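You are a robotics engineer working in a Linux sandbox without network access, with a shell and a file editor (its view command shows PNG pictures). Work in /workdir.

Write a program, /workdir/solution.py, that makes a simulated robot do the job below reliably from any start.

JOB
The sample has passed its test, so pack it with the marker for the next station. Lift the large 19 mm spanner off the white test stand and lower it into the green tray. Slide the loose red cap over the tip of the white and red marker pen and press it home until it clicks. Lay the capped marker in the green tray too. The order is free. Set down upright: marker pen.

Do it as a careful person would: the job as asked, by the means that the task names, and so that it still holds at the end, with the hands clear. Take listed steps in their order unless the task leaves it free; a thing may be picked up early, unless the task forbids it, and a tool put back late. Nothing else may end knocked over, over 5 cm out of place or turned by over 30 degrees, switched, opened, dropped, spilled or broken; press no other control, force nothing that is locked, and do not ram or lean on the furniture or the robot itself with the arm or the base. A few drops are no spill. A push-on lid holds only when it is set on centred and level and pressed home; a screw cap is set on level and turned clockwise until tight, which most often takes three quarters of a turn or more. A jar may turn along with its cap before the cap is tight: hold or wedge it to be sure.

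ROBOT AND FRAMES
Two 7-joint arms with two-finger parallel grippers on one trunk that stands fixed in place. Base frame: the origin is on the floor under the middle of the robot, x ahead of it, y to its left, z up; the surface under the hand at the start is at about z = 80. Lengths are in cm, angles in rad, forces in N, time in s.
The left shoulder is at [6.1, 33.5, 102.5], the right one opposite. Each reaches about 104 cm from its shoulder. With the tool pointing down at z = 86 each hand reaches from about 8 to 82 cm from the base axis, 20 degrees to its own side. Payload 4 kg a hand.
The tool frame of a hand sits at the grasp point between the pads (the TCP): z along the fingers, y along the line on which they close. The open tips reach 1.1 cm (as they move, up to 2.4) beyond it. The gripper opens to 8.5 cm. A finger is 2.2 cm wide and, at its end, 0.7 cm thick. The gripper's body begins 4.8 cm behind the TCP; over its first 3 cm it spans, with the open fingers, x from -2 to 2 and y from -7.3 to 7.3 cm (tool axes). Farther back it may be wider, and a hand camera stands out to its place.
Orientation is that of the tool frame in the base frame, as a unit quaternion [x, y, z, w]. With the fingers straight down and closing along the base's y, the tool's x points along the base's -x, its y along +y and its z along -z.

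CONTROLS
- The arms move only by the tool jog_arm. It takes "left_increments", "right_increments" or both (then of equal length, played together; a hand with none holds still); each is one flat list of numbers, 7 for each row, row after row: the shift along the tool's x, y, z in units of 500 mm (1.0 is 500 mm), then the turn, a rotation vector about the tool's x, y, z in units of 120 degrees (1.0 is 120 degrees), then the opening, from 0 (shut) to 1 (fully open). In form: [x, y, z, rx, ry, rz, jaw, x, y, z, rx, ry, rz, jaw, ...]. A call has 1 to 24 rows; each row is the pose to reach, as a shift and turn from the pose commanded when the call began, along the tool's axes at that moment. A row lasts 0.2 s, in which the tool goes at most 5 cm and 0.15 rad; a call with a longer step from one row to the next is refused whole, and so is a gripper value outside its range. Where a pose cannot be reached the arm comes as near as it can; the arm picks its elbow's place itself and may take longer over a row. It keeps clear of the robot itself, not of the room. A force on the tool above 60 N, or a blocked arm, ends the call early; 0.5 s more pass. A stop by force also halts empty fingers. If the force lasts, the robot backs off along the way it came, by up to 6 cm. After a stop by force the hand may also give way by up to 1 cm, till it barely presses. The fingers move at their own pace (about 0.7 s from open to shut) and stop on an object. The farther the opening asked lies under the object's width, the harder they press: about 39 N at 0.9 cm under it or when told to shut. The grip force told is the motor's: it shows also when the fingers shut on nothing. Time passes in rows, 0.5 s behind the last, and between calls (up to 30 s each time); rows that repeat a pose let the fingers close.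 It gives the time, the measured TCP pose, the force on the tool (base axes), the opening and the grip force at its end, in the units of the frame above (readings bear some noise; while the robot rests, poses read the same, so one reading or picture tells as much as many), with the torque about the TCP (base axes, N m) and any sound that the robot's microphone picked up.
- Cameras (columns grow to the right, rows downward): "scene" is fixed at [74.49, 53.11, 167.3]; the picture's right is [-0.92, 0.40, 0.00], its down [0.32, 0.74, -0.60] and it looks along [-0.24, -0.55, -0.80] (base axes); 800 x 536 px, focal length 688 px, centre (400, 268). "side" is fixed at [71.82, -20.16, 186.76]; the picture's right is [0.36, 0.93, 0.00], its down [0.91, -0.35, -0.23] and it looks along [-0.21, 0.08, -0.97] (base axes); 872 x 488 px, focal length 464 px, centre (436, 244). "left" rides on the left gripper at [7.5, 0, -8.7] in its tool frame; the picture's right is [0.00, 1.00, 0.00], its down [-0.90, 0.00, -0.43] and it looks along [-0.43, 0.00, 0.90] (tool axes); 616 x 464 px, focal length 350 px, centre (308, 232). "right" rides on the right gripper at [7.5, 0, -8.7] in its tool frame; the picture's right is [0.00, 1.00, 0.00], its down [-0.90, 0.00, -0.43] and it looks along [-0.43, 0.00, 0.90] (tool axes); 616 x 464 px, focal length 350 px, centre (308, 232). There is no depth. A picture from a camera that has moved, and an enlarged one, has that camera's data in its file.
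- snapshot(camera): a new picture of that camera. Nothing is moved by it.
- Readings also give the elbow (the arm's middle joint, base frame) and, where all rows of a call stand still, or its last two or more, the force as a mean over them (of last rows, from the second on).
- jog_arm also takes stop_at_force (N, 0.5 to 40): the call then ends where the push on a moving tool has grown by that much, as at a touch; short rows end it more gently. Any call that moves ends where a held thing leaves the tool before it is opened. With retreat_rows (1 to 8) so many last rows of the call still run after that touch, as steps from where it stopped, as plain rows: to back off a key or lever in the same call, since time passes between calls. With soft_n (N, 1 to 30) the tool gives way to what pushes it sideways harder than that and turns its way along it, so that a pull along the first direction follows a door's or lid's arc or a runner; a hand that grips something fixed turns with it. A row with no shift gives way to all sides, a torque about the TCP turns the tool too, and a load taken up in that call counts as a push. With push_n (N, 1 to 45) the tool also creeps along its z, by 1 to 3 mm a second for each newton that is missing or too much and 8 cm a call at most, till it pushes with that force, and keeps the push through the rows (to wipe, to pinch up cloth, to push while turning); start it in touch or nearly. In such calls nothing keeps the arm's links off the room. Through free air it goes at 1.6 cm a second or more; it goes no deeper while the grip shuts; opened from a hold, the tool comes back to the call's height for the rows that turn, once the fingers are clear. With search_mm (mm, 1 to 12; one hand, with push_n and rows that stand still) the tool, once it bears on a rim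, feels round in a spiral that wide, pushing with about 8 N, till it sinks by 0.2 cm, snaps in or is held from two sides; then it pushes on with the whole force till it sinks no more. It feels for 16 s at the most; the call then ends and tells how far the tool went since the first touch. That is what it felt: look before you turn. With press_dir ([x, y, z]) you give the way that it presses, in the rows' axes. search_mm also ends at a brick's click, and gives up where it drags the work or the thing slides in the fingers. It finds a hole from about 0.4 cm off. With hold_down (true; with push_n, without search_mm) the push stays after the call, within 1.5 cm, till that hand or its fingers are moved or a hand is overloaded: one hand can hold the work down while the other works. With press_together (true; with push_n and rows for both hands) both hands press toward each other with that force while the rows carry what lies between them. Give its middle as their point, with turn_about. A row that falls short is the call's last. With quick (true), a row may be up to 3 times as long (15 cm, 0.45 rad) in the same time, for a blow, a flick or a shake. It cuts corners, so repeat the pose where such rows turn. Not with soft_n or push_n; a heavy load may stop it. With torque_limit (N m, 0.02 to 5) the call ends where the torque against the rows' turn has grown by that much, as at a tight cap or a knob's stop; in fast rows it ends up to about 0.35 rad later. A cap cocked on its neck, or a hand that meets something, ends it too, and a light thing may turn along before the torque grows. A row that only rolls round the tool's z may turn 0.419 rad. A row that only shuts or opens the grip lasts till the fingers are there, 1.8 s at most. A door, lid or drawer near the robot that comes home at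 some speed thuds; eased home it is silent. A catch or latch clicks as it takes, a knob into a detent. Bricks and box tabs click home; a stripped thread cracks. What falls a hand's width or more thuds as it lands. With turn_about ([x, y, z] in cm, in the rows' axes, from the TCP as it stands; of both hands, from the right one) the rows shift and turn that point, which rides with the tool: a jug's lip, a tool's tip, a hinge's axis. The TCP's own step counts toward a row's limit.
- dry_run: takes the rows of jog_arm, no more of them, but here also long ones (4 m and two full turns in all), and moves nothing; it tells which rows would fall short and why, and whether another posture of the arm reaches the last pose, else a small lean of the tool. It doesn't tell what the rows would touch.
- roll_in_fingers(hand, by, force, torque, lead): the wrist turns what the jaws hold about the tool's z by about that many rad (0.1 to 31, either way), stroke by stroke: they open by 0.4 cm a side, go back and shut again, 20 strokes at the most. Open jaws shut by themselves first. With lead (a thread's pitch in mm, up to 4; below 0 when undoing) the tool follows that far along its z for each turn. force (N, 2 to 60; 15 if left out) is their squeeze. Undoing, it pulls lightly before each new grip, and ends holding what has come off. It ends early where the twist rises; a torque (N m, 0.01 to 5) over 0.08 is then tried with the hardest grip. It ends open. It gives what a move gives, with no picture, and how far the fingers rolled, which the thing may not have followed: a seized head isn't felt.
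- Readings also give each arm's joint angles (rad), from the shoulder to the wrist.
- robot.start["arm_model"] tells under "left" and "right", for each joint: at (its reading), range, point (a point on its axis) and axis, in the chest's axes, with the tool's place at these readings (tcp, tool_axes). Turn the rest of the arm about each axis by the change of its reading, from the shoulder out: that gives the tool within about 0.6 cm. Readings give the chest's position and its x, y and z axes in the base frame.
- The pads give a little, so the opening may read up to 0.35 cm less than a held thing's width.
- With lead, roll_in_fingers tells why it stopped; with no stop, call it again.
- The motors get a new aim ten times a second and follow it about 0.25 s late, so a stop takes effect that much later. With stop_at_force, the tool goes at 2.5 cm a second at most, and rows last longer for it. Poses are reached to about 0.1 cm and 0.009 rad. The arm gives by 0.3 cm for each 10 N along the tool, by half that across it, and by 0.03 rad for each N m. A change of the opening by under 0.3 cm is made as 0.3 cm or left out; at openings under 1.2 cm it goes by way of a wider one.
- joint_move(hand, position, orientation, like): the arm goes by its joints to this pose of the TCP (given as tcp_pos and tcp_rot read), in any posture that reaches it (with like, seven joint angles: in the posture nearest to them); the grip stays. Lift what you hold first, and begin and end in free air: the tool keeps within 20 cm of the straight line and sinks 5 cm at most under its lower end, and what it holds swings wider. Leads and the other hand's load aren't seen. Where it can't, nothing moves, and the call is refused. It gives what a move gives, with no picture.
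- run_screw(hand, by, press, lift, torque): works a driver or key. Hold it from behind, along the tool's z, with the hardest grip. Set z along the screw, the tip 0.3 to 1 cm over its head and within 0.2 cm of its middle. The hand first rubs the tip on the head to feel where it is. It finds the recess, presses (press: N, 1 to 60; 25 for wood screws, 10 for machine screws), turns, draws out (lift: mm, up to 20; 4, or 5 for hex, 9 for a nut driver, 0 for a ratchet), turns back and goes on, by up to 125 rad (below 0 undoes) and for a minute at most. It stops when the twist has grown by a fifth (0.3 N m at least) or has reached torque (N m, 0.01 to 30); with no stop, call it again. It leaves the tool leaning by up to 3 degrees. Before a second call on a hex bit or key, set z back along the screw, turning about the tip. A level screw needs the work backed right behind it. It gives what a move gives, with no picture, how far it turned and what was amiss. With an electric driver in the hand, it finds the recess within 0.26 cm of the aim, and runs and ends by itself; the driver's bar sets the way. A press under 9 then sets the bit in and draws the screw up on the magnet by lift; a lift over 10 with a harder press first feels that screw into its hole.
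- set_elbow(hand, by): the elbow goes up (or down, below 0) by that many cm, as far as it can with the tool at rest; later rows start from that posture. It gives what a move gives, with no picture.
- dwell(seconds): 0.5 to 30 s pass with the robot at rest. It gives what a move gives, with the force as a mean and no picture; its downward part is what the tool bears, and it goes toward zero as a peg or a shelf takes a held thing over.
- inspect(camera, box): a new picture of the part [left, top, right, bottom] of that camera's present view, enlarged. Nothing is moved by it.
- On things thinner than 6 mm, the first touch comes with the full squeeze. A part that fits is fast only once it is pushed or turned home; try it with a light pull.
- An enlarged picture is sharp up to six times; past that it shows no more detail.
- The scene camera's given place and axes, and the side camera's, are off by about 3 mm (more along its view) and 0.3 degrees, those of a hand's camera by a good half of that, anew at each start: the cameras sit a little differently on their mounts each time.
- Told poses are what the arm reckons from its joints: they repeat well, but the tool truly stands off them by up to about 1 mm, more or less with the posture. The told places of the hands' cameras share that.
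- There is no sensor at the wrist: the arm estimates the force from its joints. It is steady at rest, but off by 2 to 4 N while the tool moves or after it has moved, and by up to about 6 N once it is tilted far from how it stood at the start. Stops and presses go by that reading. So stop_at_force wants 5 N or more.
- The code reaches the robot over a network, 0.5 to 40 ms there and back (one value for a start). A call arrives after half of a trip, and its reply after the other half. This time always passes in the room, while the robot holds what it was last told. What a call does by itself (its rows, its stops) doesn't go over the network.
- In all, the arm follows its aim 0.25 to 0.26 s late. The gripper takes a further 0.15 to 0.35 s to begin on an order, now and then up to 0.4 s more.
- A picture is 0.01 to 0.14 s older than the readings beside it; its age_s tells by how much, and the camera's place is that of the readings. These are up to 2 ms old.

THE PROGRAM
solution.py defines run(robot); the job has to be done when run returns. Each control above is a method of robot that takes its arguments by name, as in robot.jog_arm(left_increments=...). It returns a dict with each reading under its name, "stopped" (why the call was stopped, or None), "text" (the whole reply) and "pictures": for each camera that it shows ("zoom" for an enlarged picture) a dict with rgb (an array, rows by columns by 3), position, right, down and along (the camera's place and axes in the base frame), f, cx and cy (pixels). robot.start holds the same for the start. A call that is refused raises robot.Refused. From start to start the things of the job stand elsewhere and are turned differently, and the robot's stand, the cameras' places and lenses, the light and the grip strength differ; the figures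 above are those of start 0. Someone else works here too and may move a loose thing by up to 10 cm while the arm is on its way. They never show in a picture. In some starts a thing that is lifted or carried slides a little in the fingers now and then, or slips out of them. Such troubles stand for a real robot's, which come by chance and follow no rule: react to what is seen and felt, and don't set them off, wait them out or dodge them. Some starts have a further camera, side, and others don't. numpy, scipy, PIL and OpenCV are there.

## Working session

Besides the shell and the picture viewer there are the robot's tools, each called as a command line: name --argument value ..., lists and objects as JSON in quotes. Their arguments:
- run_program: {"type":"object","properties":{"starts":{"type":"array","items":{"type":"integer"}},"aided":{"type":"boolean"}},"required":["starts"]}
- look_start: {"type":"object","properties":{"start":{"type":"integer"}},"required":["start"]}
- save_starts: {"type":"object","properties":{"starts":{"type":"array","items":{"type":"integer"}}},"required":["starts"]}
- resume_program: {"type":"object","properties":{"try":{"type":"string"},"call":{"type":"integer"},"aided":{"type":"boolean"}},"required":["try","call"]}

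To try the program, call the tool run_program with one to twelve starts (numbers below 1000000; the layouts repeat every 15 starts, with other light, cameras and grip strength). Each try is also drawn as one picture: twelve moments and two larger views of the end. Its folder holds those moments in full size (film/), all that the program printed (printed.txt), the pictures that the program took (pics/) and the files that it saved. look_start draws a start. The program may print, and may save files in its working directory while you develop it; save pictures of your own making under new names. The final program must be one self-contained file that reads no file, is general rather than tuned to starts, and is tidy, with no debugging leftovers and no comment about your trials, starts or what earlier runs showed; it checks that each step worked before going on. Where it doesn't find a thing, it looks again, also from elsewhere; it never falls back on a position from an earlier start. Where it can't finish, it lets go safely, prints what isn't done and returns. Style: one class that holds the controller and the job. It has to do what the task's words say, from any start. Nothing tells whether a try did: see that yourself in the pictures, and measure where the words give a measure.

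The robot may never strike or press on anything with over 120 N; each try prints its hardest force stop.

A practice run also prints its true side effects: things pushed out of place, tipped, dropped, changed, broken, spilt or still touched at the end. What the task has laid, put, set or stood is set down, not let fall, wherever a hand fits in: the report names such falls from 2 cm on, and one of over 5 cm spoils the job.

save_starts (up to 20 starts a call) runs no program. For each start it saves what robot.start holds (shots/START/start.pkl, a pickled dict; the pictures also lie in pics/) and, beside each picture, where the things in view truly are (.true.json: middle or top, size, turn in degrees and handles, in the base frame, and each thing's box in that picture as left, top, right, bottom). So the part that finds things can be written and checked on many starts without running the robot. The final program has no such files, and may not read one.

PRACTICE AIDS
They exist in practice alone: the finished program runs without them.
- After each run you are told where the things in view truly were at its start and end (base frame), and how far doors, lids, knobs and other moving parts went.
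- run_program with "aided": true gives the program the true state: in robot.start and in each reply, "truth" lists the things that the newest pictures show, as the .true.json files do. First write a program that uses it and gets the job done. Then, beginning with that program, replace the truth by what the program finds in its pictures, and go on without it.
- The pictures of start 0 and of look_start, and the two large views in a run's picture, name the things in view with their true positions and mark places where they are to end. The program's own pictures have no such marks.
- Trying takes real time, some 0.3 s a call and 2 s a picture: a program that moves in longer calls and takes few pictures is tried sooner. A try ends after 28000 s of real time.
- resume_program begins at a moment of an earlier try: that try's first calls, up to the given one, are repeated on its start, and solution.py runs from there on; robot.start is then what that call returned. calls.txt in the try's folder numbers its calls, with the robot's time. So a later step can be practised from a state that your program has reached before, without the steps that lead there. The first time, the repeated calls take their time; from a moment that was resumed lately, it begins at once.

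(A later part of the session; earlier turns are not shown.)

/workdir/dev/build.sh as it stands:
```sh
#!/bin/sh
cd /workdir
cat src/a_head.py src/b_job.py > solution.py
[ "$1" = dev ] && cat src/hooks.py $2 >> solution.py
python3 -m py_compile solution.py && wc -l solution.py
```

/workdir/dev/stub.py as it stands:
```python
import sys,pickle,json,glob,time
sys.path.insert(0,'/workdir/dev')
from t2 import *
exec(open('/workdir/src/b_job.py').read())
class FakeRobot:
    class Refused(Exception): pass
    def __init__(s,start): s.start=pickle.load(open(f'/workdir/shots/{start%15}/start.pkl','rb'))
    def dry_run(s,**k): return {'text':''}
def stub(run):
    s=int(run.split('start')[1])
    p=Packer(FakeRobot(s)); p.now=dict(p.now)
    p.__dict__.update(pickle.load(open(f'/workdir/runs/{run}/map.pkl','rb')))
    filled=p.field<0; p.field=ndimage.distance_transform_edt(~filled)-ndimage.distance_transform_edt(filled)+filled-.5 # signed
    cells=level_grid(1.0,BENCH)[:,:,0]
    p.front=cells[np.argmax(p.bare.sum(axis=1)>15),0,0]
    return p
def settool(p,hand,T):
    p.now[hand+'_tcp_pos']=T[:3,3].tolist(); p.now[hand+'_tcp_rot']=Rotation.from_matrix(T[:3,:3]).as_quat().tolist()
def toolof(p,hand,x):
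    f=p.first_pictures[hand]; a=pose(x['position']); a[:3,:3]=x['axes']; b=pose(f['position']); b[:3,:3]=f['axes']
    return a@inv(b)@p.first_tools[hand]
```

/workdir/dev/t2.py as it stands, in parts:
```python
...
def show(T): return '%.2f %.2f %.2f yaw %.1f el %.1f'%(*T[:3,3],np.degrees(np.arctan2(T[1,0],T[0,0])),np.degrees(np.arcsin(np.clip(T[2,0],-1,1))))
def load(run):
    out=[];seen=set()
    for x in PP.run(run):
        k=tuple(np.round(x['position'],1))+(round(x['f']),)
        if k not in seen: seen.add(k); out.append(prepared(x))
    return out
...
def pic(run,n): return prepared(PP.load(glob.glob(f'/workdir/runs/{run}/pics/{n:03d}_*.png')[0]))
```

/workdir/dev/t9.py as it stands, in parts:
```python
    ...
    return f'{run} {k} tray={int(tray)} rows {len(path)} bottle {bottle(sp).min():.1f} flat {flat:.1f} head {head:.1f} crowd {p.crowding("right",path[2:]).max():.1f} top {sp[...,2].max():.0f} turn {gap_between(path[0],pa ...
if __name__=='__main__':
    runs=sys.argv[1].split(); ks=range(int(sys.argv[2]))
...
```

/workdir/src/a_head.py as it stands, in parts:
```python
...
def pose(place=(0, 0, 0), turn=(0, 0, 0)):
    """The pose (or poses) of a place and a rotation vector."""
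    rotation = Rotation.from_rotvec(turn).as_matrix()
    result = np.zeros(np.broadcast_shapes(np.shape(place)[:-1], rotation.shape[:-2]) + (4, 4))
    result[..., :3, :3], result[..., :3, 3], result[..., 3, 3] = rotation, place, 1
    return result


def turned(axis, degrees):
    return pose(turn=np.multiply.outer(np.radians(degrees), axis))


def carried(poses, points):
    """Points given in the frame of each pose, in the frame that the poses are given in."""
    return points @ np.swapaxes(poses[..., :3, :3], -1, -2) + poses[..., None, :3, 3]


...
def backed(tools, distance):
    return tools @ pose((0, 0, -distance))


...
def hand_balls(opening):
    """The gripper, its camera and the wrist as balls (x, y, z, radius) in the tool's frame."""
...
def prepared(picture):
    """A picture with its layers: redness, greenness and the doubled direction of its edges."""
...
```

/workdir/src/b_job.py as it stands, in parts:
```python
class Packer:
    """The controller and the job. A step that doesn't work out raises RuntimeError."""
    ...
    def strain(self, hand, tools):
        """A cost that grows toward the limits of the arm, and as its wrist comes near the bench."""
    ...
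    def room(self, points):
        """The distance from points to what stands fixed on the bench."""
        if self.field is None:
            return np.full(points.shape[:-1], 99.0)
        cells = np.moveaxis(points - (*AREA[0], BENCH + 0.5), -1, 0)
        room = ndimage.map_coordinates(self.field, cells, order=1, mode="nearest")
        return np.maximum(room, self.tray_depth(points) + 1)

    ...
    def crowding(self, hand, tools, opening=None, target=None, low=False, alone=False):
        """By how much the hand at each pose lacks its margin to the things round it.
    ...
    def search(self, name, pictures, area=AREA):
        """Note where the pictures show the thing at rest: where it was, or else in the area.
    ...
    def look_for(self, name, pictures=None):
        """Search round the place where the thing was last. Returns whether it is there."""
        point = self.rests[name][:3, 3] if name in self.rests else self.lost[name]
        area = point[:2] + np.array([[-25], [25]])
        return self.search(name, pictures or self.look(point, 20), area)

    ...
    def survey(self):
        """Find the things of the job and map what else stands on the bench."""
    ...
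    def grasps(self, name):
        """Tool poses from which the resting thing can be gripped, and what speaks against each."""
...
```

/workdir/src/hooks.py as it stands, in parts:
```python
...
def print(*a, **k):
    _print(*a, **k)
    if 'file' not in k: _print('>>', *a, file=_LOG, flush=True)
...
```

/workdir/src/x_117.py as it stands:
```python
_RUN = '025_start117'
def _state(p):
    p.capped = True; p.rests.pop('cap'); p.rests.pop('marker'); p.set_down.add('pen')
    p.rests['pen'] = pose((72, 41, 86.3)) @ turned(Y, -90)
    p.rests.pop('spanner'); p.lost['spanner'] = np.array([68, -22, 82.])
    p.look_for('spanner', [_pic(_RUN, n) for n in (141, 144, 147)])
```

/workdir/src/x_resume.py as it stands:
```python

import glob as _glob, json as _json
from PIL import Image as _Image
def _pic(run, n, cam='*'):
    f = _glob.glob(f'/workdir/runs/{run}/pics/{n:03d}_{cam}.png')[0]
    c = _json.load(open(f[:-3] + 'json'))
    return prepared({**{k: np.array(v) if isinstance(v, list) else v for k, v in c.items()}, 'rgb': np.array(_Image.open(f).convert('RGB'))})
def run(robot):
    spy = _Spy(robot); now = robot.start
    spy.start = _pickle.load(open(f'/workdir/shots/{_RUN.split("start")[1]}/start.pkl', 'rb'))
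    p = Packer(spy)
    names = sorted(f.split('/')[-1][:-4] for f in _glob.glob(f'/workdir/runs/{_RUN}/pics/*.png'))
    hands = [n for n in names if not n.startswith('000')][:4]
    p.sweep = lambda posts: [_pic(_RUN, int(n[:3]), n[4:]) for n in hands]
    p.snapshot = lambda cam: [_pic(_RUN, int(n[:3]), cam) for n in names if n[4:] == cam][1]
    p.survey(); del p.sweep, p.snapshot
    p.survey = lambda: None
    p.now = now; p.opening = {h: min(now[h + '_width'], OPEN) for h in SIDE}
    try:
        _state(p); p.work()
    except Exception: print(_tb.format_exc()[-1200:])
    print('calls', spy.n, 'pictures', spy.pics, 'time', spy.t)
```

View /workdir/dev/m.png

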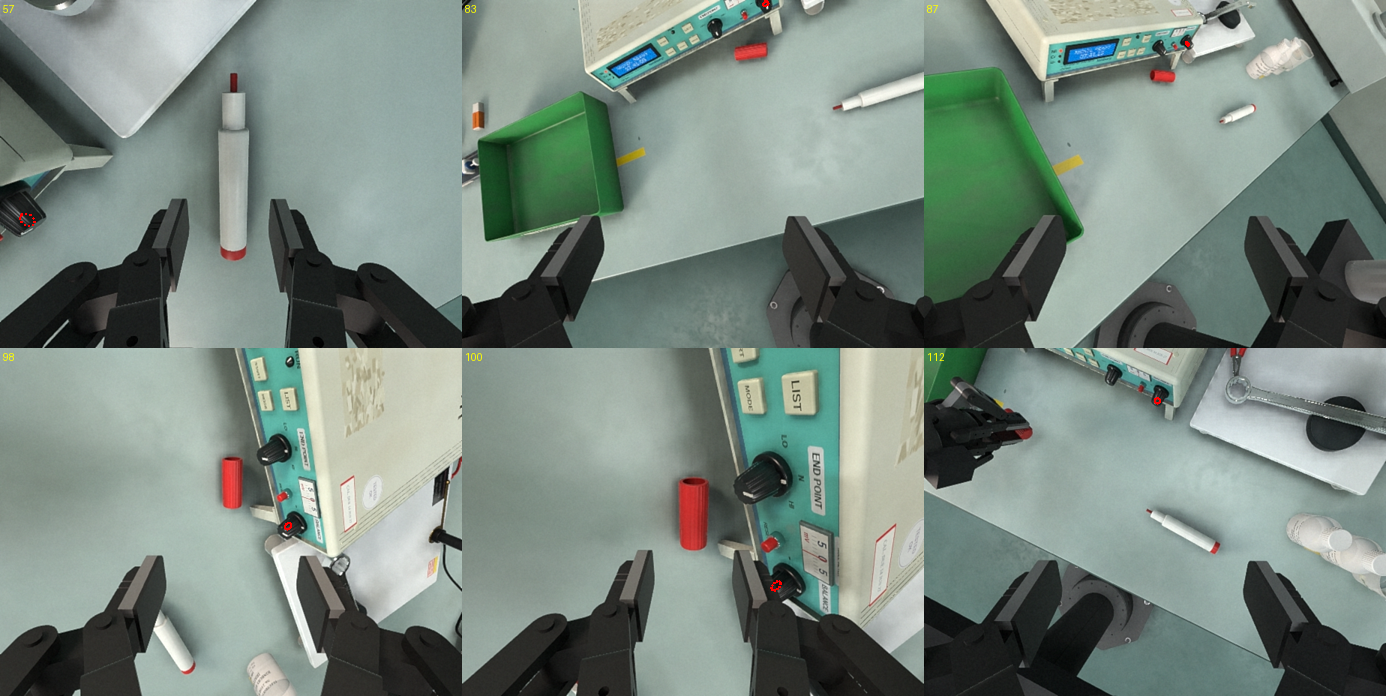

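```bash
cd /workdir/dev; cat > t10.py <<'E'
from stub import *
def replay(run):
    s=int(run.split('start')[1]); r=FakeRobot(s); r.start=pickle.load(open(f'/workdir/shots/{s}/start.pkl','rb')); p=Packer(r); p.now=dict(p.now)
    P=[prepared(x) for x in PP.run(run)[:10]]
    p.sweep=lambda posts: P[4:8]; p.snapshot=lambda cam: [x for x in P if x['name']==cam][1]
    p.survey(); del p.sweep,p.snapshot; return p
if __name__=='__main__':
    run='025_start119'; p=replay(run); pickle.dump({k:v for k,v in p.__dict__.items() if k in ('bare','field','pad','rests')},open(f'../runs/{run}/map.pkl','wb'))
    p.rests.pop('marker'); p.rests.pop('cap'); p.lost['cap']=np.array([69,-3,82.])
    print(p.look_for('cap',[pic(run,n) for n in (83,87)]),show(p.rests['cap']))
    p.search('cap',[pic(run,100)]); C=p.rests['cap']
    if C[1,0]<0: C=p.rests['cap']=C@turned(Z,180)
    print(show(C))
    settool(p,'right',toolof(p,'right',pic(run,16)))
    T=toolof(p,'left',pic(run,100))@pose((0,0,4.5)); print(show(T),T[:3,2],np.round((inv(C)@T),2)[:3])
    K=np.array([(72.4,-8.3,86.5,1.0),(71.9,-8.3,86.5,.8),(72.5,-1.9,86.3,1.0),(72,-1.9,86.3,.8),(72.4,-5.7,86,.4)])
    def true(T,o):
        b=hand_balls(o); return np.min([(cdist(carried(backed(T,d),b[:,:3]),K[:,:3])-K[:,3]-b[:,3:]).min() for d in (0,1.5,3,4.5)])
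    print('used: crowd',p.crowding('left',T[None],4.0,'cap',True),p.crowding('left',T[None],3.0,'cap',True),'true',true(T,4),true(T,2.6))
    for z in (81,84,86,88): print(z,[np.round(p.room(np.array([[x,y,z] for x in range(68,75)],float)),1).tolist() for y in (-8.3,-2)])
    for C in (C,C@turned(Z,180)):
      p.rests['cap']=C; tools,costs=p.grasps('cap'); costs=costs+p.strain('left',tools)
      cr=sum(w*p.crowding('left',backed(tools,s*12),3.0,'cap',True)**2 for s,w in ((0,2),(.3,1),(.6,1),(1,1)))
      tc=np.array([true(t,2.6) for t in tools])
      for i in np.argsort(costs+cr)[:5].tolist()+np.argsort(costs+cr-6*np.minimum(tc,1.5))[:3].tolist(): print('  %.1f %.1f true %.1f'%(costs[i],cr[i],tc[i]),np.round(tools[i,:3,2],2),np.round(tools[i,:3,0],1))
E
python3 t10.py
```

```text
True 70.37 -5.01 80.90 yaw 68.7 el 0.0
70.46 -5.24 80.90 yaw 69.4 el 0.0
69.38 -5.63 82.88 yaw 69.9 el -0.1 [ 0.3778482  -0.13949853 -0.91528664] [[ 1.    0.01  0.   -0.74]
 [ 0.01 -0.92 -0.4   0.88]
 [-0.    0.4  -0.92  1.98]]
used: crowd [1.98385889] [1.86359621] true -0.259382614657921 0.07372163264682374
81 [[3.5, 2.5, 1.5, 0.5, -0.5, -1.1, -1.9], [4.9, 4.0, 3.1, 2.3, 1.5, 0.5, -0.5]]
84 [[3.5, 2.5, 1.5, 0.5, -0.5, -1.1, -1.9], [4.9, 4.0, 3.1, 2.3, 1.5, 0.5, -0.5]]
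86 [[3.5, 2.5, 1.5, 0.5, -0.5, -1.1, -1.9], [4.9, 4.0, 3.1, 2.3, 1.5, 0.5, -0.5]]
88 [[3.5, 2.5, 1.5, 0.5, -0.5, -1.1, -1.9], [4.9, 4.0, 3.1, 2.3, 1.5, 0.5, -0.5]]
  8.2 6.3 true -0.1 [ 0.41 -0.06 -0.91] [-0.3 -0.9 -0.1]
  8.2 6.9 true -0.1 [ 0.41 -0.06 -0.91] [-0.3 -0.9 -0.1]
  6.9 8.3 true -0.2 [ 0.38 -0.14 -0.91] [-0.4 -0.9 -0. ]
  11.4 3.9 true 0.7 [ 0.5  -0.19 -0.85] [-0.4 -0.9 -0. ]
  11.6 4.0 true 0.8 [ 0.46 -0.27 -0.84] [-0.4 -0.9  0.1]
  11.6 4.0 true 0.8 [ 0.46 -0.27 -0.84] [-0.4 -0.9  0.1]
  11.4 3.9 true 0.7 [ 0.5  -0.19 -0.85] [-0.4 -0.9 -0. ]
  12.8 3.4 true 0.8 [ 0.52 -0.1  -0.84] [-0.3 -0.9 -0.1]
  8.8 4.7 true 0.0 [ 0.51  0.34 -0.79] [0.1 0.9 0.5]
  6.9 6.6 true 0.0 [ 0.38 -0.14 -0.91] [0.4 0.9 0. ]
  7.9 5.6 true -0.1 [ 0.49  0.27 -0.83] [0.2 0.9 0.4]
  6.8 6.8 true 0.1 [ 0.41 -0.06 -0.91] [0.3 0.9 0.1]
  6.9 6.7 true -0.1 [ 0.38 -0.14 -0.91] [0.4 0.9 0. ]
  11.6 2.2 true 1.0 [ 0.52 -0.1  -0.84] [0.3 0.9 0.1]
  12.2 2.0 true 1.0 [ 0.55 -0.02 -0.84] [0.3 1.  0.1]
  11.6 2.4 true 0.9 [ 0.52 -0.1  -0.84] [0.3 0.9 0.1]
```

```bash
cd /workdir; dev/build.sh dev "src/x_resume.py src/x_117.py"
```

```text
1530 solution.py
```

resume_program --try "025_start117" --call 124

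```text
start 117: the program ran to its end; ended at 287 s after 44 calls; force stops 0; side effects: none; picture: runs/029_start117/film.png
truly, at the start (base frame, cm): spanner middle [78.2, -22.9, 85.6], turned -82.0 degrees; pass tray top [62.5, 34.2, 80.4], turned -176.0 degrees; marker pen middle [61.9, -1.9, 80.9], turned -90.0 degrees; pass tray middle [62.5, 34.2, 83.0], turned -176.0 degrees; anvil middle [57.8, -75.0, 112.9], slid to -0.0 (shut -3.0, open 3.5); stop key middle [73.7, 10.0, 87.9], slid to -0.0 (shut 0.0, open 0.2); handwheel middle [57.4, -75.0, 100.9], turned to -0.0 degrees (shut -1350.0, open 1560.0); save key middle [73.4, 10.0, 85.7], slid to -0.0 (shut 0.0, open 0.2); left tilt foot middle [73.4, 20.5, 81.9], turned to -0.0 degrees (shut 0.0, open 95.0); start key middle [73.3, 8.1, 85.7], slid to -0.0 (shut 0.0, open 0.2); end point knob middle [72.5, 3.1, 86.3], turned to 0.0 degrees (shut -60.0, open 60.0); balance knob middle [72.4, -3.3, 86.5], turned to 0.0 degrees (shut -120.0, open 120.0); marker cap middle [55.9, -12.0, 82.2], turned -90.0 degrees; right tilt foot middle [72.7, -4.3, 81.9], turned to -0.0 degrees (shut 0.0, open 95.0); thickness meter middle [85.2, 7.8, 84.9], turned -92.0 degrees; waste beaker middle [63.5, -44.6, 83.1], turned -140.0 degrees
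truly, at the end (base frame, cm): spanner middle [62.4, 34.1, 80.9], turned -28.0 degrees; pass tray top [62.5, 34.2, 80.4], turned -176.0 degrees; marker pen middle [72.0, 41.0, 86.3], turned 14.0 degrees; bottle cap middle [64.7, -33.0, 88.8], turned -98.0 degrees; marker cap middle [72.1, 41.0, 91.4], turned 82.0 degrees; bottle cap middle [64.4, -28.3, 88.8], turned -123.0 degrees; chrome electrolyte bottle middle [64.7, -33.0, 84.7], turned -98.0 degrees; water beaker middle [64.0, -38.4, 83.1], turned -138.0 degrees; waste beaker middle [63.5, -44.6, 83.1], turned -140.0 degrees; pass tray middle [62.5, 34.2, 83.0], turned -176.0 degrees; nickel electrolyte bottle middle [64.4, -28.3, 84.7], turned -123.0 degrees; test cell middle [81.3, -25.4, 97.1], slid to -0.2 (shut -0.2, open 0.4); test head middle [87.0, -23.7, 101.9], slid to 9.0 (shut 0.0, open 10.0); rubber pad middle [77.5, -23.8, 84.5], turned -90.0 degrees; anvil middle [57.8, -75.0, 112.9], slid to -0.0 (shut -3.0, open 3.5); left tilt foot middle [73.4, 20.5, 81.9], turned to -0.0 degrees (shut 0.0, open 95.0)
truly, parts that move: anvil slides from -30 (shut) to 35 (open) mm: -0 at the start, -0 to -0 on the way, -0 at the end; stop key slides from 0 (shut) to 2 (open) mm: -0 at the start, -0 to -0 on the way, -0 at the end; handwheel turns from -1350 (shut) to 1560 (open) degrees: -0 at the start, -0 to -0 on the way, -0 at the end; save key slides from 0 (shut) to 2 (open) mm: -0 at the start, -0 to -0 on the way, -0 at the end; left tilt foot turns from 0 (shut) to 95 (open) degrees: -0 at the start, -0 to -0 on the way, -0 at the end; start key slides from 0 (shut) to 2 (open) mm: -0 at the start, -0 to -0 on the way, -0 at the end; end point knob turns from -60 (shut) to 60 (open) degrees: 0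 at the start, 0 to 0 on the way, 0 at the end; balance knob turns from -120 (shut) to 120 (open) degrees: 0 at the start, 0 to 0 on the way, 0 at the end
Done.
calls 44 pictures 7 time 286.8
```

```bash
cd /workdir; dev/build.sh; awk 'length>115{print FILENAME": "FNR": "length}' solution.py; cp solution.py dev/final_b.py; rm -rf src_v4; cp -r src src_v4
```

```text
1428 solution.py
```

run_program --starts '[210,211,212,213,214,215,216,217,218,219,220,221]' --aided false

```text
start 210: the program ran to its end; ended at 197 s after 129 calls; force stops 0; side effects: none; picture: runs/030_start210/film.png
truly, at the start (base frame, cm): spanner middle [78.2, -27.9, 85.6], turned -82.0 degrees; pass tray top [56.3, 21.8, 80.4], turned 8.0 degrees; marker pen middle [61.9, -6.9, 80.9], turned -90.0 degrees; bottle cap middle [65.2, -33.0, 88.8], turned -123.0 degrees; pass tray middle [56.3, 21.8, 83.0], turned 8.0 degrees; marker cap middle [55.9, -17.0, 82.2], turned -90.0 degrees; bottle cap middle [64.7, -38.0, 88.8], turned -98.0 degrees; nickel electrolyte bottle middle [65.2, -33.0, 84.7], turned -123.0 degrees; chrome electrolyte bottle middle [64.7, -38.0, 84.7], turned -98.0 degrees; water beaker middle [64.0, -43.4, 83.1], turned -138.0 degrees; stop key middle [73.7, 5.0, 87.9], slid to -0.0 (shut 0.0, open 0.2); left tilt foot middle [73.4, 15.5, 81.9], turned to -0.0 degrees (shut 0.0, open 95.0); save key middle [73.4, 5.0, 85.7], slid to -0.0 (shut 0.0, open 0.2); test cell middle [81.3, -30.4, 97.1], slid to -0.2 (shut -0.2, open 0.4); balance knob middle [72.4, -8.3, 86.5], turned to 0.0 degrees (shut -120.0, open 120.0); waste beaker middle [63.5, -49.6, 83.1], turned -140.0 degrees
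truly, at the end (base frame, cm): spanner middle [56.3, 22.0, 80.9], turned -25.0 degrees; pass tray top [56.3, 21.8, 80.4], turned 8.0 degrees; marker pen middle [64.9, 29.3, 86.3], turned 167.0 degrees; marker cap middle [65.0, 29.3, 91.4], turned 97.0 degrees; bottle cap middle [64.7, -38.0, 88.8], turned -98.0 degrees; bottle cap middle [65.2, -33.0, 88.8], turned -123.0 degrees; chrome electrolyte bottle middle [64.7, -38.0, 84.7], turned -98.0 degrees; nickel electrolyte bottle middle [65.2, -33.0, 84.7], turned -123.0 degrees; water beaker middle [64.0, -43.4, 83.1], turned -138.0 degrees; test cell middle [81.3, -30.4, 97.1], slid to -0.2 (shut -0.2, open 0.4); waste beaker middle [63.5, -49.6, 83.1], turned -140.0 degrees; test head middle [87.0, -28.7, 101.9], slid to 9.0 (shut 0.0, open 10.0); pass tray middle [56.3, 21.8, 83.0], turned 8.0 degrees; rubber pad middle [77.5, -28.8, 84.5], turned -90.0 degrees; left tilt foot middle [73.4, 15.5, 81.9], turned to -0.0 degrees (shut 0.0, open 95.0); test stand middle [84.1, -24.7, 94.4], turned -90.0 degrees
truly, parts that move: stop key slides from 0 (shut) to 2 (open) mm: -0 at the start, -0 to -0 on the way, -0 at the end; left tilt foot turns from 0 (shut) to 95 (open) degrees: -0 at the start, -0 to -0 on the way, -0 at the end; save key slides from 0 (shut) to 2 (open) mm: -0 at the start, -0 to -0 on the way, -0 at the end; test cell slides from -2 (shut) to 4 (open) mm: -2 at the start, -2 to -2 on the way, -2 at the end; balance knob turns from -120 (shut) to 120 (open) degrees: 0 at the start, 0 to 0 on the way, 0 at the end; end point knob turns from -60 (shut) to 60 (open) degrees: 0 at the start, 0 to 0 on the way, 0 at the end; reset button slides from 0 (shut) to 2 (open) mm: -0 at the start, -0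 to -0 on the way, -0 at the end; list key slides from 0 (shut) to 2 (open) mm: -0 at the start, -0 to -0 on the way, -0 at the end
Done.

start 211: the program ran to its end; ended at 352 s after 244 calls; force stops 0; side effects: none; picture: runs/030_start211/film.png
truly, at the start (base frame, cm): spanner middle [83.2, -17.9, 85.6], turned -82.0 degrees; pass tray top [69.2, 46.3, 80.4], turned -10.0 degrees; marker pen middle [66.9, 3.1, 80.9], turned -90.0 degrees; bottle cap middle [70.2, -23.0, 88.8], turned -123.0 degrees; bottle cap middle [69.7, -28.0, 88.8], turned -98.0 degrees; marker cap middle [60.9, -7.0, 82.2], turned -90.0 degrees; nickel electrolyte bottle middle [70.2, -23.0, 84.7], turned -123.0 degrees; chrome electrolyte bottle middle [69.7, -28.0, 84.7], turned -98.0 degrees; water beaker middle [69.0, -33.4, 83.1], turned -138.0 degrees; waste beaker middle [68.5, -39.6, 83.1], turned -140.0 degrees; test cell middle [86.3, -20.4, 97.1], slid to -0.2 (shut -0.2, open 0.4); rubber pad middle [82.5, -18.8, 84.5], turned -90.0 degrees; balance knob middle [77.4, 1.7, 86.5], turned to 0.0 degrees (shut -120.0, open 120.0); right tilt foot middle [77.7, 0.7, 81.9], turned to -0.0 degrees (shut 0.0, open 95.0); test head middle [92.0, -18.7, 101.9], slid to 9.0 (shut 0.0, open 10.0); end point knob middle [77.5, 8.1, 86.3], turned to 0.0 degrees (shut -60.0, open 60.0)
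truly, at the end (base frame, cm): spanner middle [69.8, 46.7, 80.9], turned 22.0 degrees; pass tray top [69.2, 46.3, 80.4], turned -10.0 degrees; marker pen middle [61.5, 54.2, 86.3], turned -156.0 degrees; marker cap middle [61.5, 54.1, 91.4], turned 25.0 degrees; bottle cap middle [69.7, -28.0, 88.8], turned -98.0 degrees; waste beaker middle [68.5, -39.6, 83.1], turned -140.0 degrees; bottle cap middle [70.2, -23.0, 88.8], turned -123.0 degrees; water beaker middle [69.0, -33.4, 83.1], turned -138.0 degrees; chrome electrolyte bottle middle [69.7, -28.0, 84.7], turned -98.0 degrees; pass tray middle [69.2, 46.3, 83.0], turned -10.0 degrees; anvil middle [62.8, -70.0, 112.9], slid to -0.0 (shut -3.0, open 3.5); handwheel middle [62.4, -70.0, 100.9], turned to -0.0 degrees (shut -1350.0, open 1560.0); nickel electrolyte bottle middle [70.2, -23.0, 84.7], turned -123.0 degrees; test cell middle [86.3, -20.4, 97.1], slid to -0.2 (shut -0.2, open 0.4); left tilt foot middle [78.4, 25.5, 81.9], turned to -0.0 degrees (shut 0.0, open 95.0); rubber pad middle [82.5, -18.8, 84.5], turned -90.0 degrees
truly, parts that move: test cell slides from -2 (shut) to 4 (open) mm: -2 at the start, -2 to -2 on the way, -2 at the end; balance knob turns from -120 (shut) to 120 (open) degrees: 0 at the start, 0 to 0 on the way, 0 at the end; right tilt foot turns from 0 (shut) to 95 (open) degrees: -0 at the start, -0 to -0 on the way, -0 at the end; test head slides from 0 (shut) to 100 (open) mm: 90 at the start, 90 to 90 on the way, 90 at the end; end point knob turns from -60 (shut) to 60 (open) degrees: 0 at the start, 0 to 0 on the way, 0 at the end; stop key slides from 0 (shut) to 2 (open) mm: -0 at the start, -0 to -0 on the way, -0 at the end; list key slides from 0 (shut) to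 2 (open) mm: -0 at the start, -0 to -0 on the way, -0 at the end; start key slides from 0 (shut) to 2 (open) mm: -0 at the start, -0 to -0 on the way, -0 at the end
Setback: the cap slipped out of the left hand.
Setback: the marker slipped out of the right hand.
Setback: the marker slipped out of the right hand.
Setback: the spanner slipped out of the right hand.
Done.

start 212: the program ran to its end; ended at 177 s after 113 calls; force stops 0; side effects: none; picture: runs/030_start212/film.png
truly, at the start (base frame, cm): spanner middle [78.2, -27.9, 85.6], turned -82.0 degrees; pass tray top [55.9, 22.0, 80.4], turned -10.0 degrees; marker pen middle [61.9, -6.9, 80.9], turned -90.0 degrees; bottle cap middle [65.2, -33.0, 88.8], turned -123.0 degrees; bottle cap middle [64.7, -38.0, 88.8], turned -98.0 degrees; marker cap middle [55.9, -17.0, 82.2], turned -90.0 degrees; nickel electrolyte bottle middle [65.2, -33.0, 84.7], turned -123.0 degrees; chrome electrolyte bottle middle [64.7, -38.0, 84.7], turned -98.0 degrees; pass tray middle [55.9, 22.0, 83.0], turned -10.0 degrees; water beaker middle [64.0, -43.4, 83.1], turned -138.0 degrees; test cell middle [81.3, -30.4, 97.1], slid to -0.2 (shut -0.2, open 0.4); waste beaker middle [63.5, -49.6, 83.1], turned -140.0 degrees; rubber pad middle [77.5, -28.8, 84.5], turned -90.0 degrees; balance knob middle [72.4, -8.3, 86.5], turned to 0.0 degrees (shut -120.0, open 120.0); stop key middle [73.7, 5.0, 87.9], slid to -0.0 (shut 0.0, open 0.2); test head middle [87.0, -28.7, 101.9], slid to 9.0 (shut 0.0, open 10.0)
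truly, at the end (base frame, cm): spanner middle [55.8, 22.5, 80.9], turned -43.0 degrees; pass tray top [55.9, 22.0, 80.4], turned -10.0 degrees; marker pen middle [66.7, 26.4, 86.3], turned 82.0 degrees; bottle cap middle [64.7, -38.0, 88.8], turned -98.0 degrees; bottle cap middle [65.2, -33.0, 88.8], turned -123.0 degrees; marker cap middle [66.6, 26.4, 91.4], turned -70.0 degrees; chrome electrolyte bottle middle [64.7, -38.0, 84.7], turned -98.0 degrees; nickel electrolyte bottle middle [65.2, -33.0, 84.7], turned -123.0 degrees; water beaker middle [64.0, -43.4, 83.1], turned -138.0 degrees; test cell middle [81.3, -30.4, 97.1], slid to -0.2 (shut -0.2, open 0.4); waste beaker middle [63.5, -49.6, 83.1], turned -140.0 degrees; test head middle [87.0, -28.7, 101.9], slid to 9.0 (shut 0.0, open 10.0); pass tray middle [55.9, 22.0, 83.0], turned -10.0 degrees; rubber pad middle [77.5, -28.8, 84.5], turned -90.0 degrees; left tilt foot middle [73.4, 15.5, 81.9], turned to -0.0 degrees (shut 0.0, open 95.0); test stand middle [84.1, -24.7, 94.4], turned -90.0 degrees
truly, parts that move: test cell slides from -2 (shut) to 4 (open) mm: -2 at the start, -2 to -2 on the way, -2 at the end; balance knob turns from -120 (shut) to 120 (open) degrees: 0 at the start, 0 to 0 on the way, 0 at the end; stop key slides from 0 (shut) to 2 (open) mm: -0 at the start, -0 to -0 on the way, -0 at the end; test head slides from 0 (shut) to 100 (open) mm: 90 at the start, 90 to 90 on the way, 90 at the end; list key slides from 0 (shut) to 2 (open) mm: -0 at the start, -0 to -0 on the way, -0 at the end; save key slides from 0 (shut) to 2 (open) mm: -0 at the start, -0 to -0 on the way, -0 at the end; start key slides from 0 (shut) to 2 (open) mm: -0 at the start, -0 to -0 on the way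, -0 at the end; mode key slides from 0 (shut) to 2 (open) mm: -0 at the start, -0 to -0 on the way, -0 at the end
Done.

start 213: the program ran to its end; ended at 223 s after 142 calls; force stops 0; side effects: none; picture: runs/030_start213/film.png
truly, at the start (base frame, cm): spanner middle [78.2, -17.9, 85.6], turned -82.0 degrees; pass tray top [55.9, 38.4, 80.4], turned -71.0 degrees; marker pen middle [61.9, 3.1, 80.9], turned -90.0 degrees; anvil middle [57.8, -70.0, 112.9], slid to -0.0 (shut -3.0, open 3.5); handwheel middle [57.4, -70.0, 100.9], turned to -0.0 degrees (shut -1350.0, open 1560.0); pass tray middle [55.9, 38.4, 83.0], turned -71.0 degrees; stop key middle [73.7, 15.0, 87.9], slid to -0.0 (shut 0.0, open 0.2); list key middle [73.5, 11.3, 87.9], slid to -0.0 (shut 0.0, open 0.2); marker cap middle [55.9, -7.0, 82.2], turned -90.0 degrees; save key middle [73.4, 15.0, 85.7], slid to -0.0 (shut 0.0, open 0.2); end point knob middle [72.5, 8.1, 86.3], turned to 0.0 degrees (shut -60.0, open 60.0); start key middle [73.3, 13.1, 85.7], slid to -0.0 (shut 0.0, open 0.2); mode key middle [73.3, 11.3, 85.7], slid to -0.0 (shut 0.0, open 0.2); balance knob middle [72.4, 1.7, 86.5], turned to 0.0 degrees (shut -120.0, open 120.0); left tilt foot middle [73.4, 25.5, 81.9], turned to -0.0 degrees (shut 0.0, open 95.0); right tilt foot middle [72.7, 0.7, 81.9], turned to -0.0 degrees (shut 0.0, open 95.0)
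truly, at the end (base frame, cm): spanner middle [56.0, 38.3, 80.9], turned -39.0 degrees; pass tray top [55.9, 38.4, 80.4], turned -71.0 degrees; marker pen middle [58.7, 49.4, 86.3], turned -49.0 degrees; marker cap middle [58.7, 49.5, 91.4], turned 172.0 degrees; bottle cap middle [64.7, -28.0, 88.8], turned -98.0 degrees; bottle cap middle [65.2, -23.0, 88.8], turned -123.0 degrees; waste beaker middle [63.5, -39.6, 83.1], turned -140.0 degrees; pass tray middle [55.9, 38.4, 83.0], turned -71.0 degrees; water beaker middle [64.0, -33.4, 83.1], turned -138.0 degrees; chrome electrolyte bottle middle [64.7, -28.0, 84.7], turned -98.0 degrees; nickel electrolyte bottle middle [65.2, -23.0, 84.7], turned -123.0 degrees; anvil middle [57.8, -70.0, 112.9], slid to -0.0 (shut -3.0, open 3.5); handwheel middle [57.4, -70.0, 100.9], turned to -0.0 degrees (shut -1350.0, open 1560.0); test cell middle [81.3, -20.4, 97.1], slid to -0.2 (shut -0.2, open 0.4); left tilt foot middle [73.4, 25.5, 81.9], turned to -0.0 degrees (shut 0.0, open 95.0); stop key middle [73.7, 15.0, 87.9], slid to -0.0 (shut 0.0, open 0.2)
truly, parts that move: anvil slides from -30 (shut) to 35 (open) mm: -0 at the start, -0 to -0 on the way, -0 at the end; handwheel turns from -1350 (shut) to 1560 (open) degrees: -0 at the start, -0 to -0 on the way, -0 at the end; stop key slides from 0 (shut) to 2 (open) mm: -0 at the start, -0 to -0 on the way, -0 at the end; list key slides from 0 (shut) to 2 (open) mm: -0 at the start, -0 to -0 on the way, -0 at the end; save key slides from 0 (shut) to 2 (open) mm: -0 at the start, -0 to -0 on the way, -0 at the end; end point knob turns from -60 (shut) to 60 (open) degrees: 0 at the start, 0 to 0 on the way, 0 at the end; start key slides from 0 (shut) to 2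 (open) mm: -0 at the start, -0 to -0 on the way, -0 at the end; mode key slides from 0 (shut) to 2 (open) mm: -0 at the start, -0 to -0 on the way, -0 at the end
Done.

start 214: the program ran to its end; ended at 309 s after 280 calls; force stops 0; side effects: pad tipped; marker/cap tipped; marker/cap on the floor; pad was pushed out of place; picture: runs/030_start214/film.png
truly, at the start (base frame, cm): spanner middle [78.2, -22.9, 85.6], turned -82.0 degrees; pass tray top [53.2, 24.9, 80.4], turned 90.0 degrees; marker pen middle [61.9, -1.9, 80.9], turned -90.0 degrees; handwheel middle [57.4, -75.0, 100.9], turned to -0.0 degrees (shut -1350.0, open 1560.0); anvil middle [57.8, -75.0, 112.9], slid to -0.0 (shut -3.0, open 3.5); pass tray middle [53.2, 24.9, 83.0], turned 90.0 degrees; load lever middle [61.6, -88.9, 94.2], turned to -0.0 degrees (shut 0.0, open 60.0); stop key middle [73.7, 10.0, 87.9], slid to -0.0 (shut 0.0, open 0.2); list key middle [73.5, 6.3, 87.9], slid to -0.0 (shut 0.0, open 0.2); save key middle [73.4, 10.0, 85.7], slid to -0.0 (shut 0.0, open 0.2); start key middle [73.3, 8.1, 85.7], slid to -0.0 (shut 0.0, open 0.2); end point knob middle [72.5, 3.1, 86.3], turned to 0.0 degrees (shut -60.0, open 60.0); mode key middle [73.3, 6.3, 85.7], slid to -0.0 (shut 0.0, open 0.2); marker cap middle [55.9, -12.0, 82.2], turned -90.0 degrees; reset button middle [72.4, -0.7, 86.0], slid to -0.0 (shut 0.0, open 0.2); balance knob middle [72.4, -3.3, 86.5], turned to 0.0 degrees (shut -120.0, open 120.0)
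truly, at the end (base frame, cm): spanner middle [53.1, 25.2, 80.9], turned -57.0 degrees; pass tray top [53.2, 24.9, 80.4], turned 90.0 degrees; marker pen middle [61.9, -1.9, 80.9], turned -90.0 degrees; bottle cap middle [64.7, -33.0, 88.8], turned -98.0 degrees; bottle cap middle [65.2, -28.0, 88.8], turned -123.0 degrees; chrome electrolyte bottle middle [64.7, -33.0, 84.7], turned -98.0 degrees; water beaker middle [64.0, -38.4, 83.1], turned -138.0 degrees; waste beaker middle [63.5, -44.6, 83.1], turned -140.0 degrees; nickel electrolyte bottle middle [65.2, -28.0, 84.7], turned -123.0 degrees; test cell middle [81.3, -25.4, 97.1], slid to -0.2 (shut -0.2, open 0.4); pass tray middle [53.2, 24.9, 83.0], turned 90.0 degrees; test head middle [87.0, -23.7, 101.9], slid to 9.0 (shut 0.0, open 10.0); rubber pad middle [61.8, -18.5, 80.7], turned -91.0 degrees; anvil middle [57.8, -75.0, 112.9], slid to -0.0 (shut -3.0, open 3.5); left tilt foot middle [73.4, 20.5, 81.9], turned to -0.0 degrees (shut 0.0, open 95.0); handwheel middle [57.4, -75.0, 100.9], turned to -0.0 degrees (shut -1350.0, open 1560.0)
truly, parts that move: handwheel turns from -1350 (shut) to 1560 (open) degrees: -0 at the start, -0 to -0 on the way, -0 at the end; anvil slides from -30 (shut) to 35 (open) mm: -0 at the start, -0 to -0 on the way, -0 at the end; load lever turns from 0 (shut) to 60 (open) degrees: -0 at the start, -0 to -0 on the way, -0 at the end; stop key slides from 0 (shut) to 2 (open) mm: -0 at the start, -0 to -0 on the way, -0 at the end; list key slides from 0 (shut) to 2 (open) mm: -0 at the start, -0 to -0 on the way, -0 at the end; save key slides from 0 (shut) to 2 (open) mm: -0 at the start, -0 to -0 on the way, -0 at the end; start key slides from 0 (shut) to 2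 (open) mm: -0 at the start, -0 to -0 on the way, -0 at the end; end point knob turns from -60 (shut) to 60 (open) degrees: 0 at the start, 0 to 0 on the way, 0 at the end
Setback: the cap slipped out of the left hand.
Setback: the left arm didn't get there (stopped in row 1 (left hand): the held thing left the tool; the commanded pose is now the measured one).
Setback: the cap slipped out of the left hand.
Setback: the cap wasn't found.
Setback: the cap wasn't found.
Setback: the cap is nowhere to be seen.
Setback: the cap is nowhere to be seen.
Setback: the spanner slipped out of the right hand.
Setback: the cap is nowhere to be seen.
Setback: the cap is nowhere to be seen.
Setback: the cap is nowhere to be seen.
Setback: the cap is nowhere to be seen.
Setback: the cap is nowhere to be seen.
Setback: the cap is nowhere to be seen.
Setback: the cap is nowhere to be seen.
Setback: the cap is nowhere to be seen.
Setback: the cap is nowhere to be seen.
Setback: the cap is nowhere to be seen.
Setback: the cap is nowhere to be seen.
Setback: the cap is nowhere to be seen.
Setback: the cap is nowhere to be seen.
Setback: the cap is nowhere to be seen.
Setback: the cap is nowhere to be seen.
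Setback: the cap is nowhere to be seen.
Setback: the cap is nowhere to be seen.
Setback: the cap is nowhere to be seen.
Not done: the cap is not on the marker; the marker does not stand in the tray.

start 215: the program ran to its end; ended at 212 s after 136 calls; force stops 0; side effects: none; picture: runs/030_start215/film.png
truly, at the start (base frame, cm): spanner middle [78.2, -22.9, 85.6], turned -82.0 degrees; pass tray top [60.7, 17.7, 80.4], turned 91.0 degrees; marker pen middle [61.9, -1.9, 80.9], turned -90.0 degrees; pass tray middle [60.7, 17.7, 83.0], turned 91.0 degrees; stop key middle [73.7, 10.0, 87.9], slid to -0.0 (shut 0.0, open 0.2); save key middle [73.4, 10.0, 85.7], slid to -0.0 (shut 0.0, open 0.2); list key middle [73.5, 6.3, 87.9], slid to -0.0 (shut 0.0, open 0.2); start key middle [73.3, 8.1, 85.7], slid to -0.0 (shut 0.0, open 0.2); mode key middle [73.3, 6.3, 85.7], slid to -0.0 (shut 0.0, open 0.2); left tilt foot middle [73.4, 20.5, 81.9], turned to -0.0 degrees (shut 0.0, open 95.0); end point knob middle [72.5, 3.1, 86.3], turned to 0.0 degrees (shut -60.0, open 60.0); balance knob middle [72.4, -3.3, 86.5], turned to 0.0 degrees (shut -120.0, open 120.0); bottle cap middle [65.2, -28.0, 88.8], turned -123.0 degrees; bottle cap middle [64.7, -33.0, 88.8], turned -98.0 degrees; marker cap middle [55.9, -12.0, 82.2], turned -90.0 degrees; right tilt foot middle [72.7, -4.3, 81.9], turned to -0.0 degrees (shut 0.0, open 95.0)
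truly, at the end (base frame, cm): spanner middle [60.8, 17.9, 80.9], turned -121.0 degrees; pass tray top [60.7, 17.7, 80.4], turned 91.0 degrees; marker pen middle [54.4, 27.2, 86.3], turned -16.0 degrees; marker cap middle [54.4, 27.3, 91.4], turned -155.0 degrees; bottle cap middle [64.7, -33.0, 88.8], turned -98.0 degrees; bottle cap middle [65.2, -28.0, 88.8], turned -123.0 degrees; chrome electrolyte bottle middle [64.7, -33.0, 84.7], turned -98.0 degrees; water beaker middle [64.0, -38.4, 83.1], turned -138.0 degrees; waste beaker middle [63.5, -44.6, 83.1], turned -140.0 degrees; nickel electrolyte bottle middle [65.2, -28.0, 84.7], turned -123.0 degrees; test cell middle [81.3, -25.4, 97.1], slid to -0.2 (shut -0.2, open 0.4); test head middle [87.0, -23.7, 101.9], slid to 9.0 (shut 0.0, open 10.0); pass tray middle [60.7, 17.7, 83.0], turned 91.0 degrees; rubber pad middle [77.5, -23.8, 84.5], turned -90.0 degrees; left tilt foot middle [73.4, 20.5, 81.9], turned to -0.0 degrees (shut 0.0, open 95.0); handwheel middle [57.4, -75.0, 100.9], turned to -0.0 degrees (shut -1350.0, open 1560.0)
truly, parts that move: stop key slides from 0 (shut) to 2 (open) mm: -0 at the start, -0 to -0 on the way, -0 at the end; save key slides from 0 (shut) to 2 (open) mm: -0 at the start, -0 to -0 on the way, -0 at the end; list key slides from 0 (shut) to 2 (open) mm: -0 at the start, -0 to -0 on the way, -0 at the end; start key slides from 0 (shut) to 2 (open) mm: -0 at the start, -0 to -0 on the way, -0 at the end; mode key slides from 0 (shut) to 2 (open) mm: -0 at the start, -0 to -0 on the way, -0 at the end; left tilt foot turns from 0 (shut) to 95 (open) degrees: -0 at the start, -0 to -0 on the way, -0 at the end; end point knob turns from -60 (shut) to 60 (open) degrees: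 0 at the start, 0 to 0 on the way, 0 at the end; balance knob turns from -120 (shut) to 120 (open) degrees: 0 at the start, 0 to 0 on the way, 0 at the end
Done.

start 216: the program ran to its end; ended at 239 s after 156 calls; force stops 0; side effects: none; picture: runs/030_start216/film.png
truly, at the start (base frame, cm): spanner middle [83.2, -27.9, 85.6], turned -82.0 degrees; pass tray top [61.3, 13.9, 80.4], turned 68.0 degrees; marker pen middle [66.9, -6.9, 80.9], turned -90.0 degrees; marker cap middle [60.9, -17.0, 82.2], turned -90.0 degrees; pass tray middle [61.3, 13.9, 83.0], turned 68.0 degrees; bottle cap middle [70.2, -33.0, 88.8], turned -123.0 degrees; bottle cap middle [69.7, -38.0, 88.8], turned -98.0 degrees; nickel electrolyte bottle middle [70.2, -33.0, 84.7], turned -123.0 degrees; chrome electrolyte bottle middle [69.7, -38.0, 84.7], turned -98.0 degrees; stop key middle [78.7, 5.0, 87.9], slid to -0.0 (shut 0.0, open 0.2); list key middle [78.5, 1.3, 87.9], slid to -0.0 (shut 0.0, open 0.2); save key middle [78.4, 5.0, 85.7], slid to -0.0 (shut 0.0, open 0.2); start key middle [78.3, 3.1, 85.7], slid to -0.0 (shut 0.0, open 0.2); end point knob middle [77.5, -1.9, 86.3], turned to 0.0 degrees (shut -60.0, open 60.0); mode key middle [78.3, 1.3, 85.7], slid to -0.0 (shut 0.0, open 0.2); water beaker middle [69.0, -43.4, 83.1], turned -138.0 degrees
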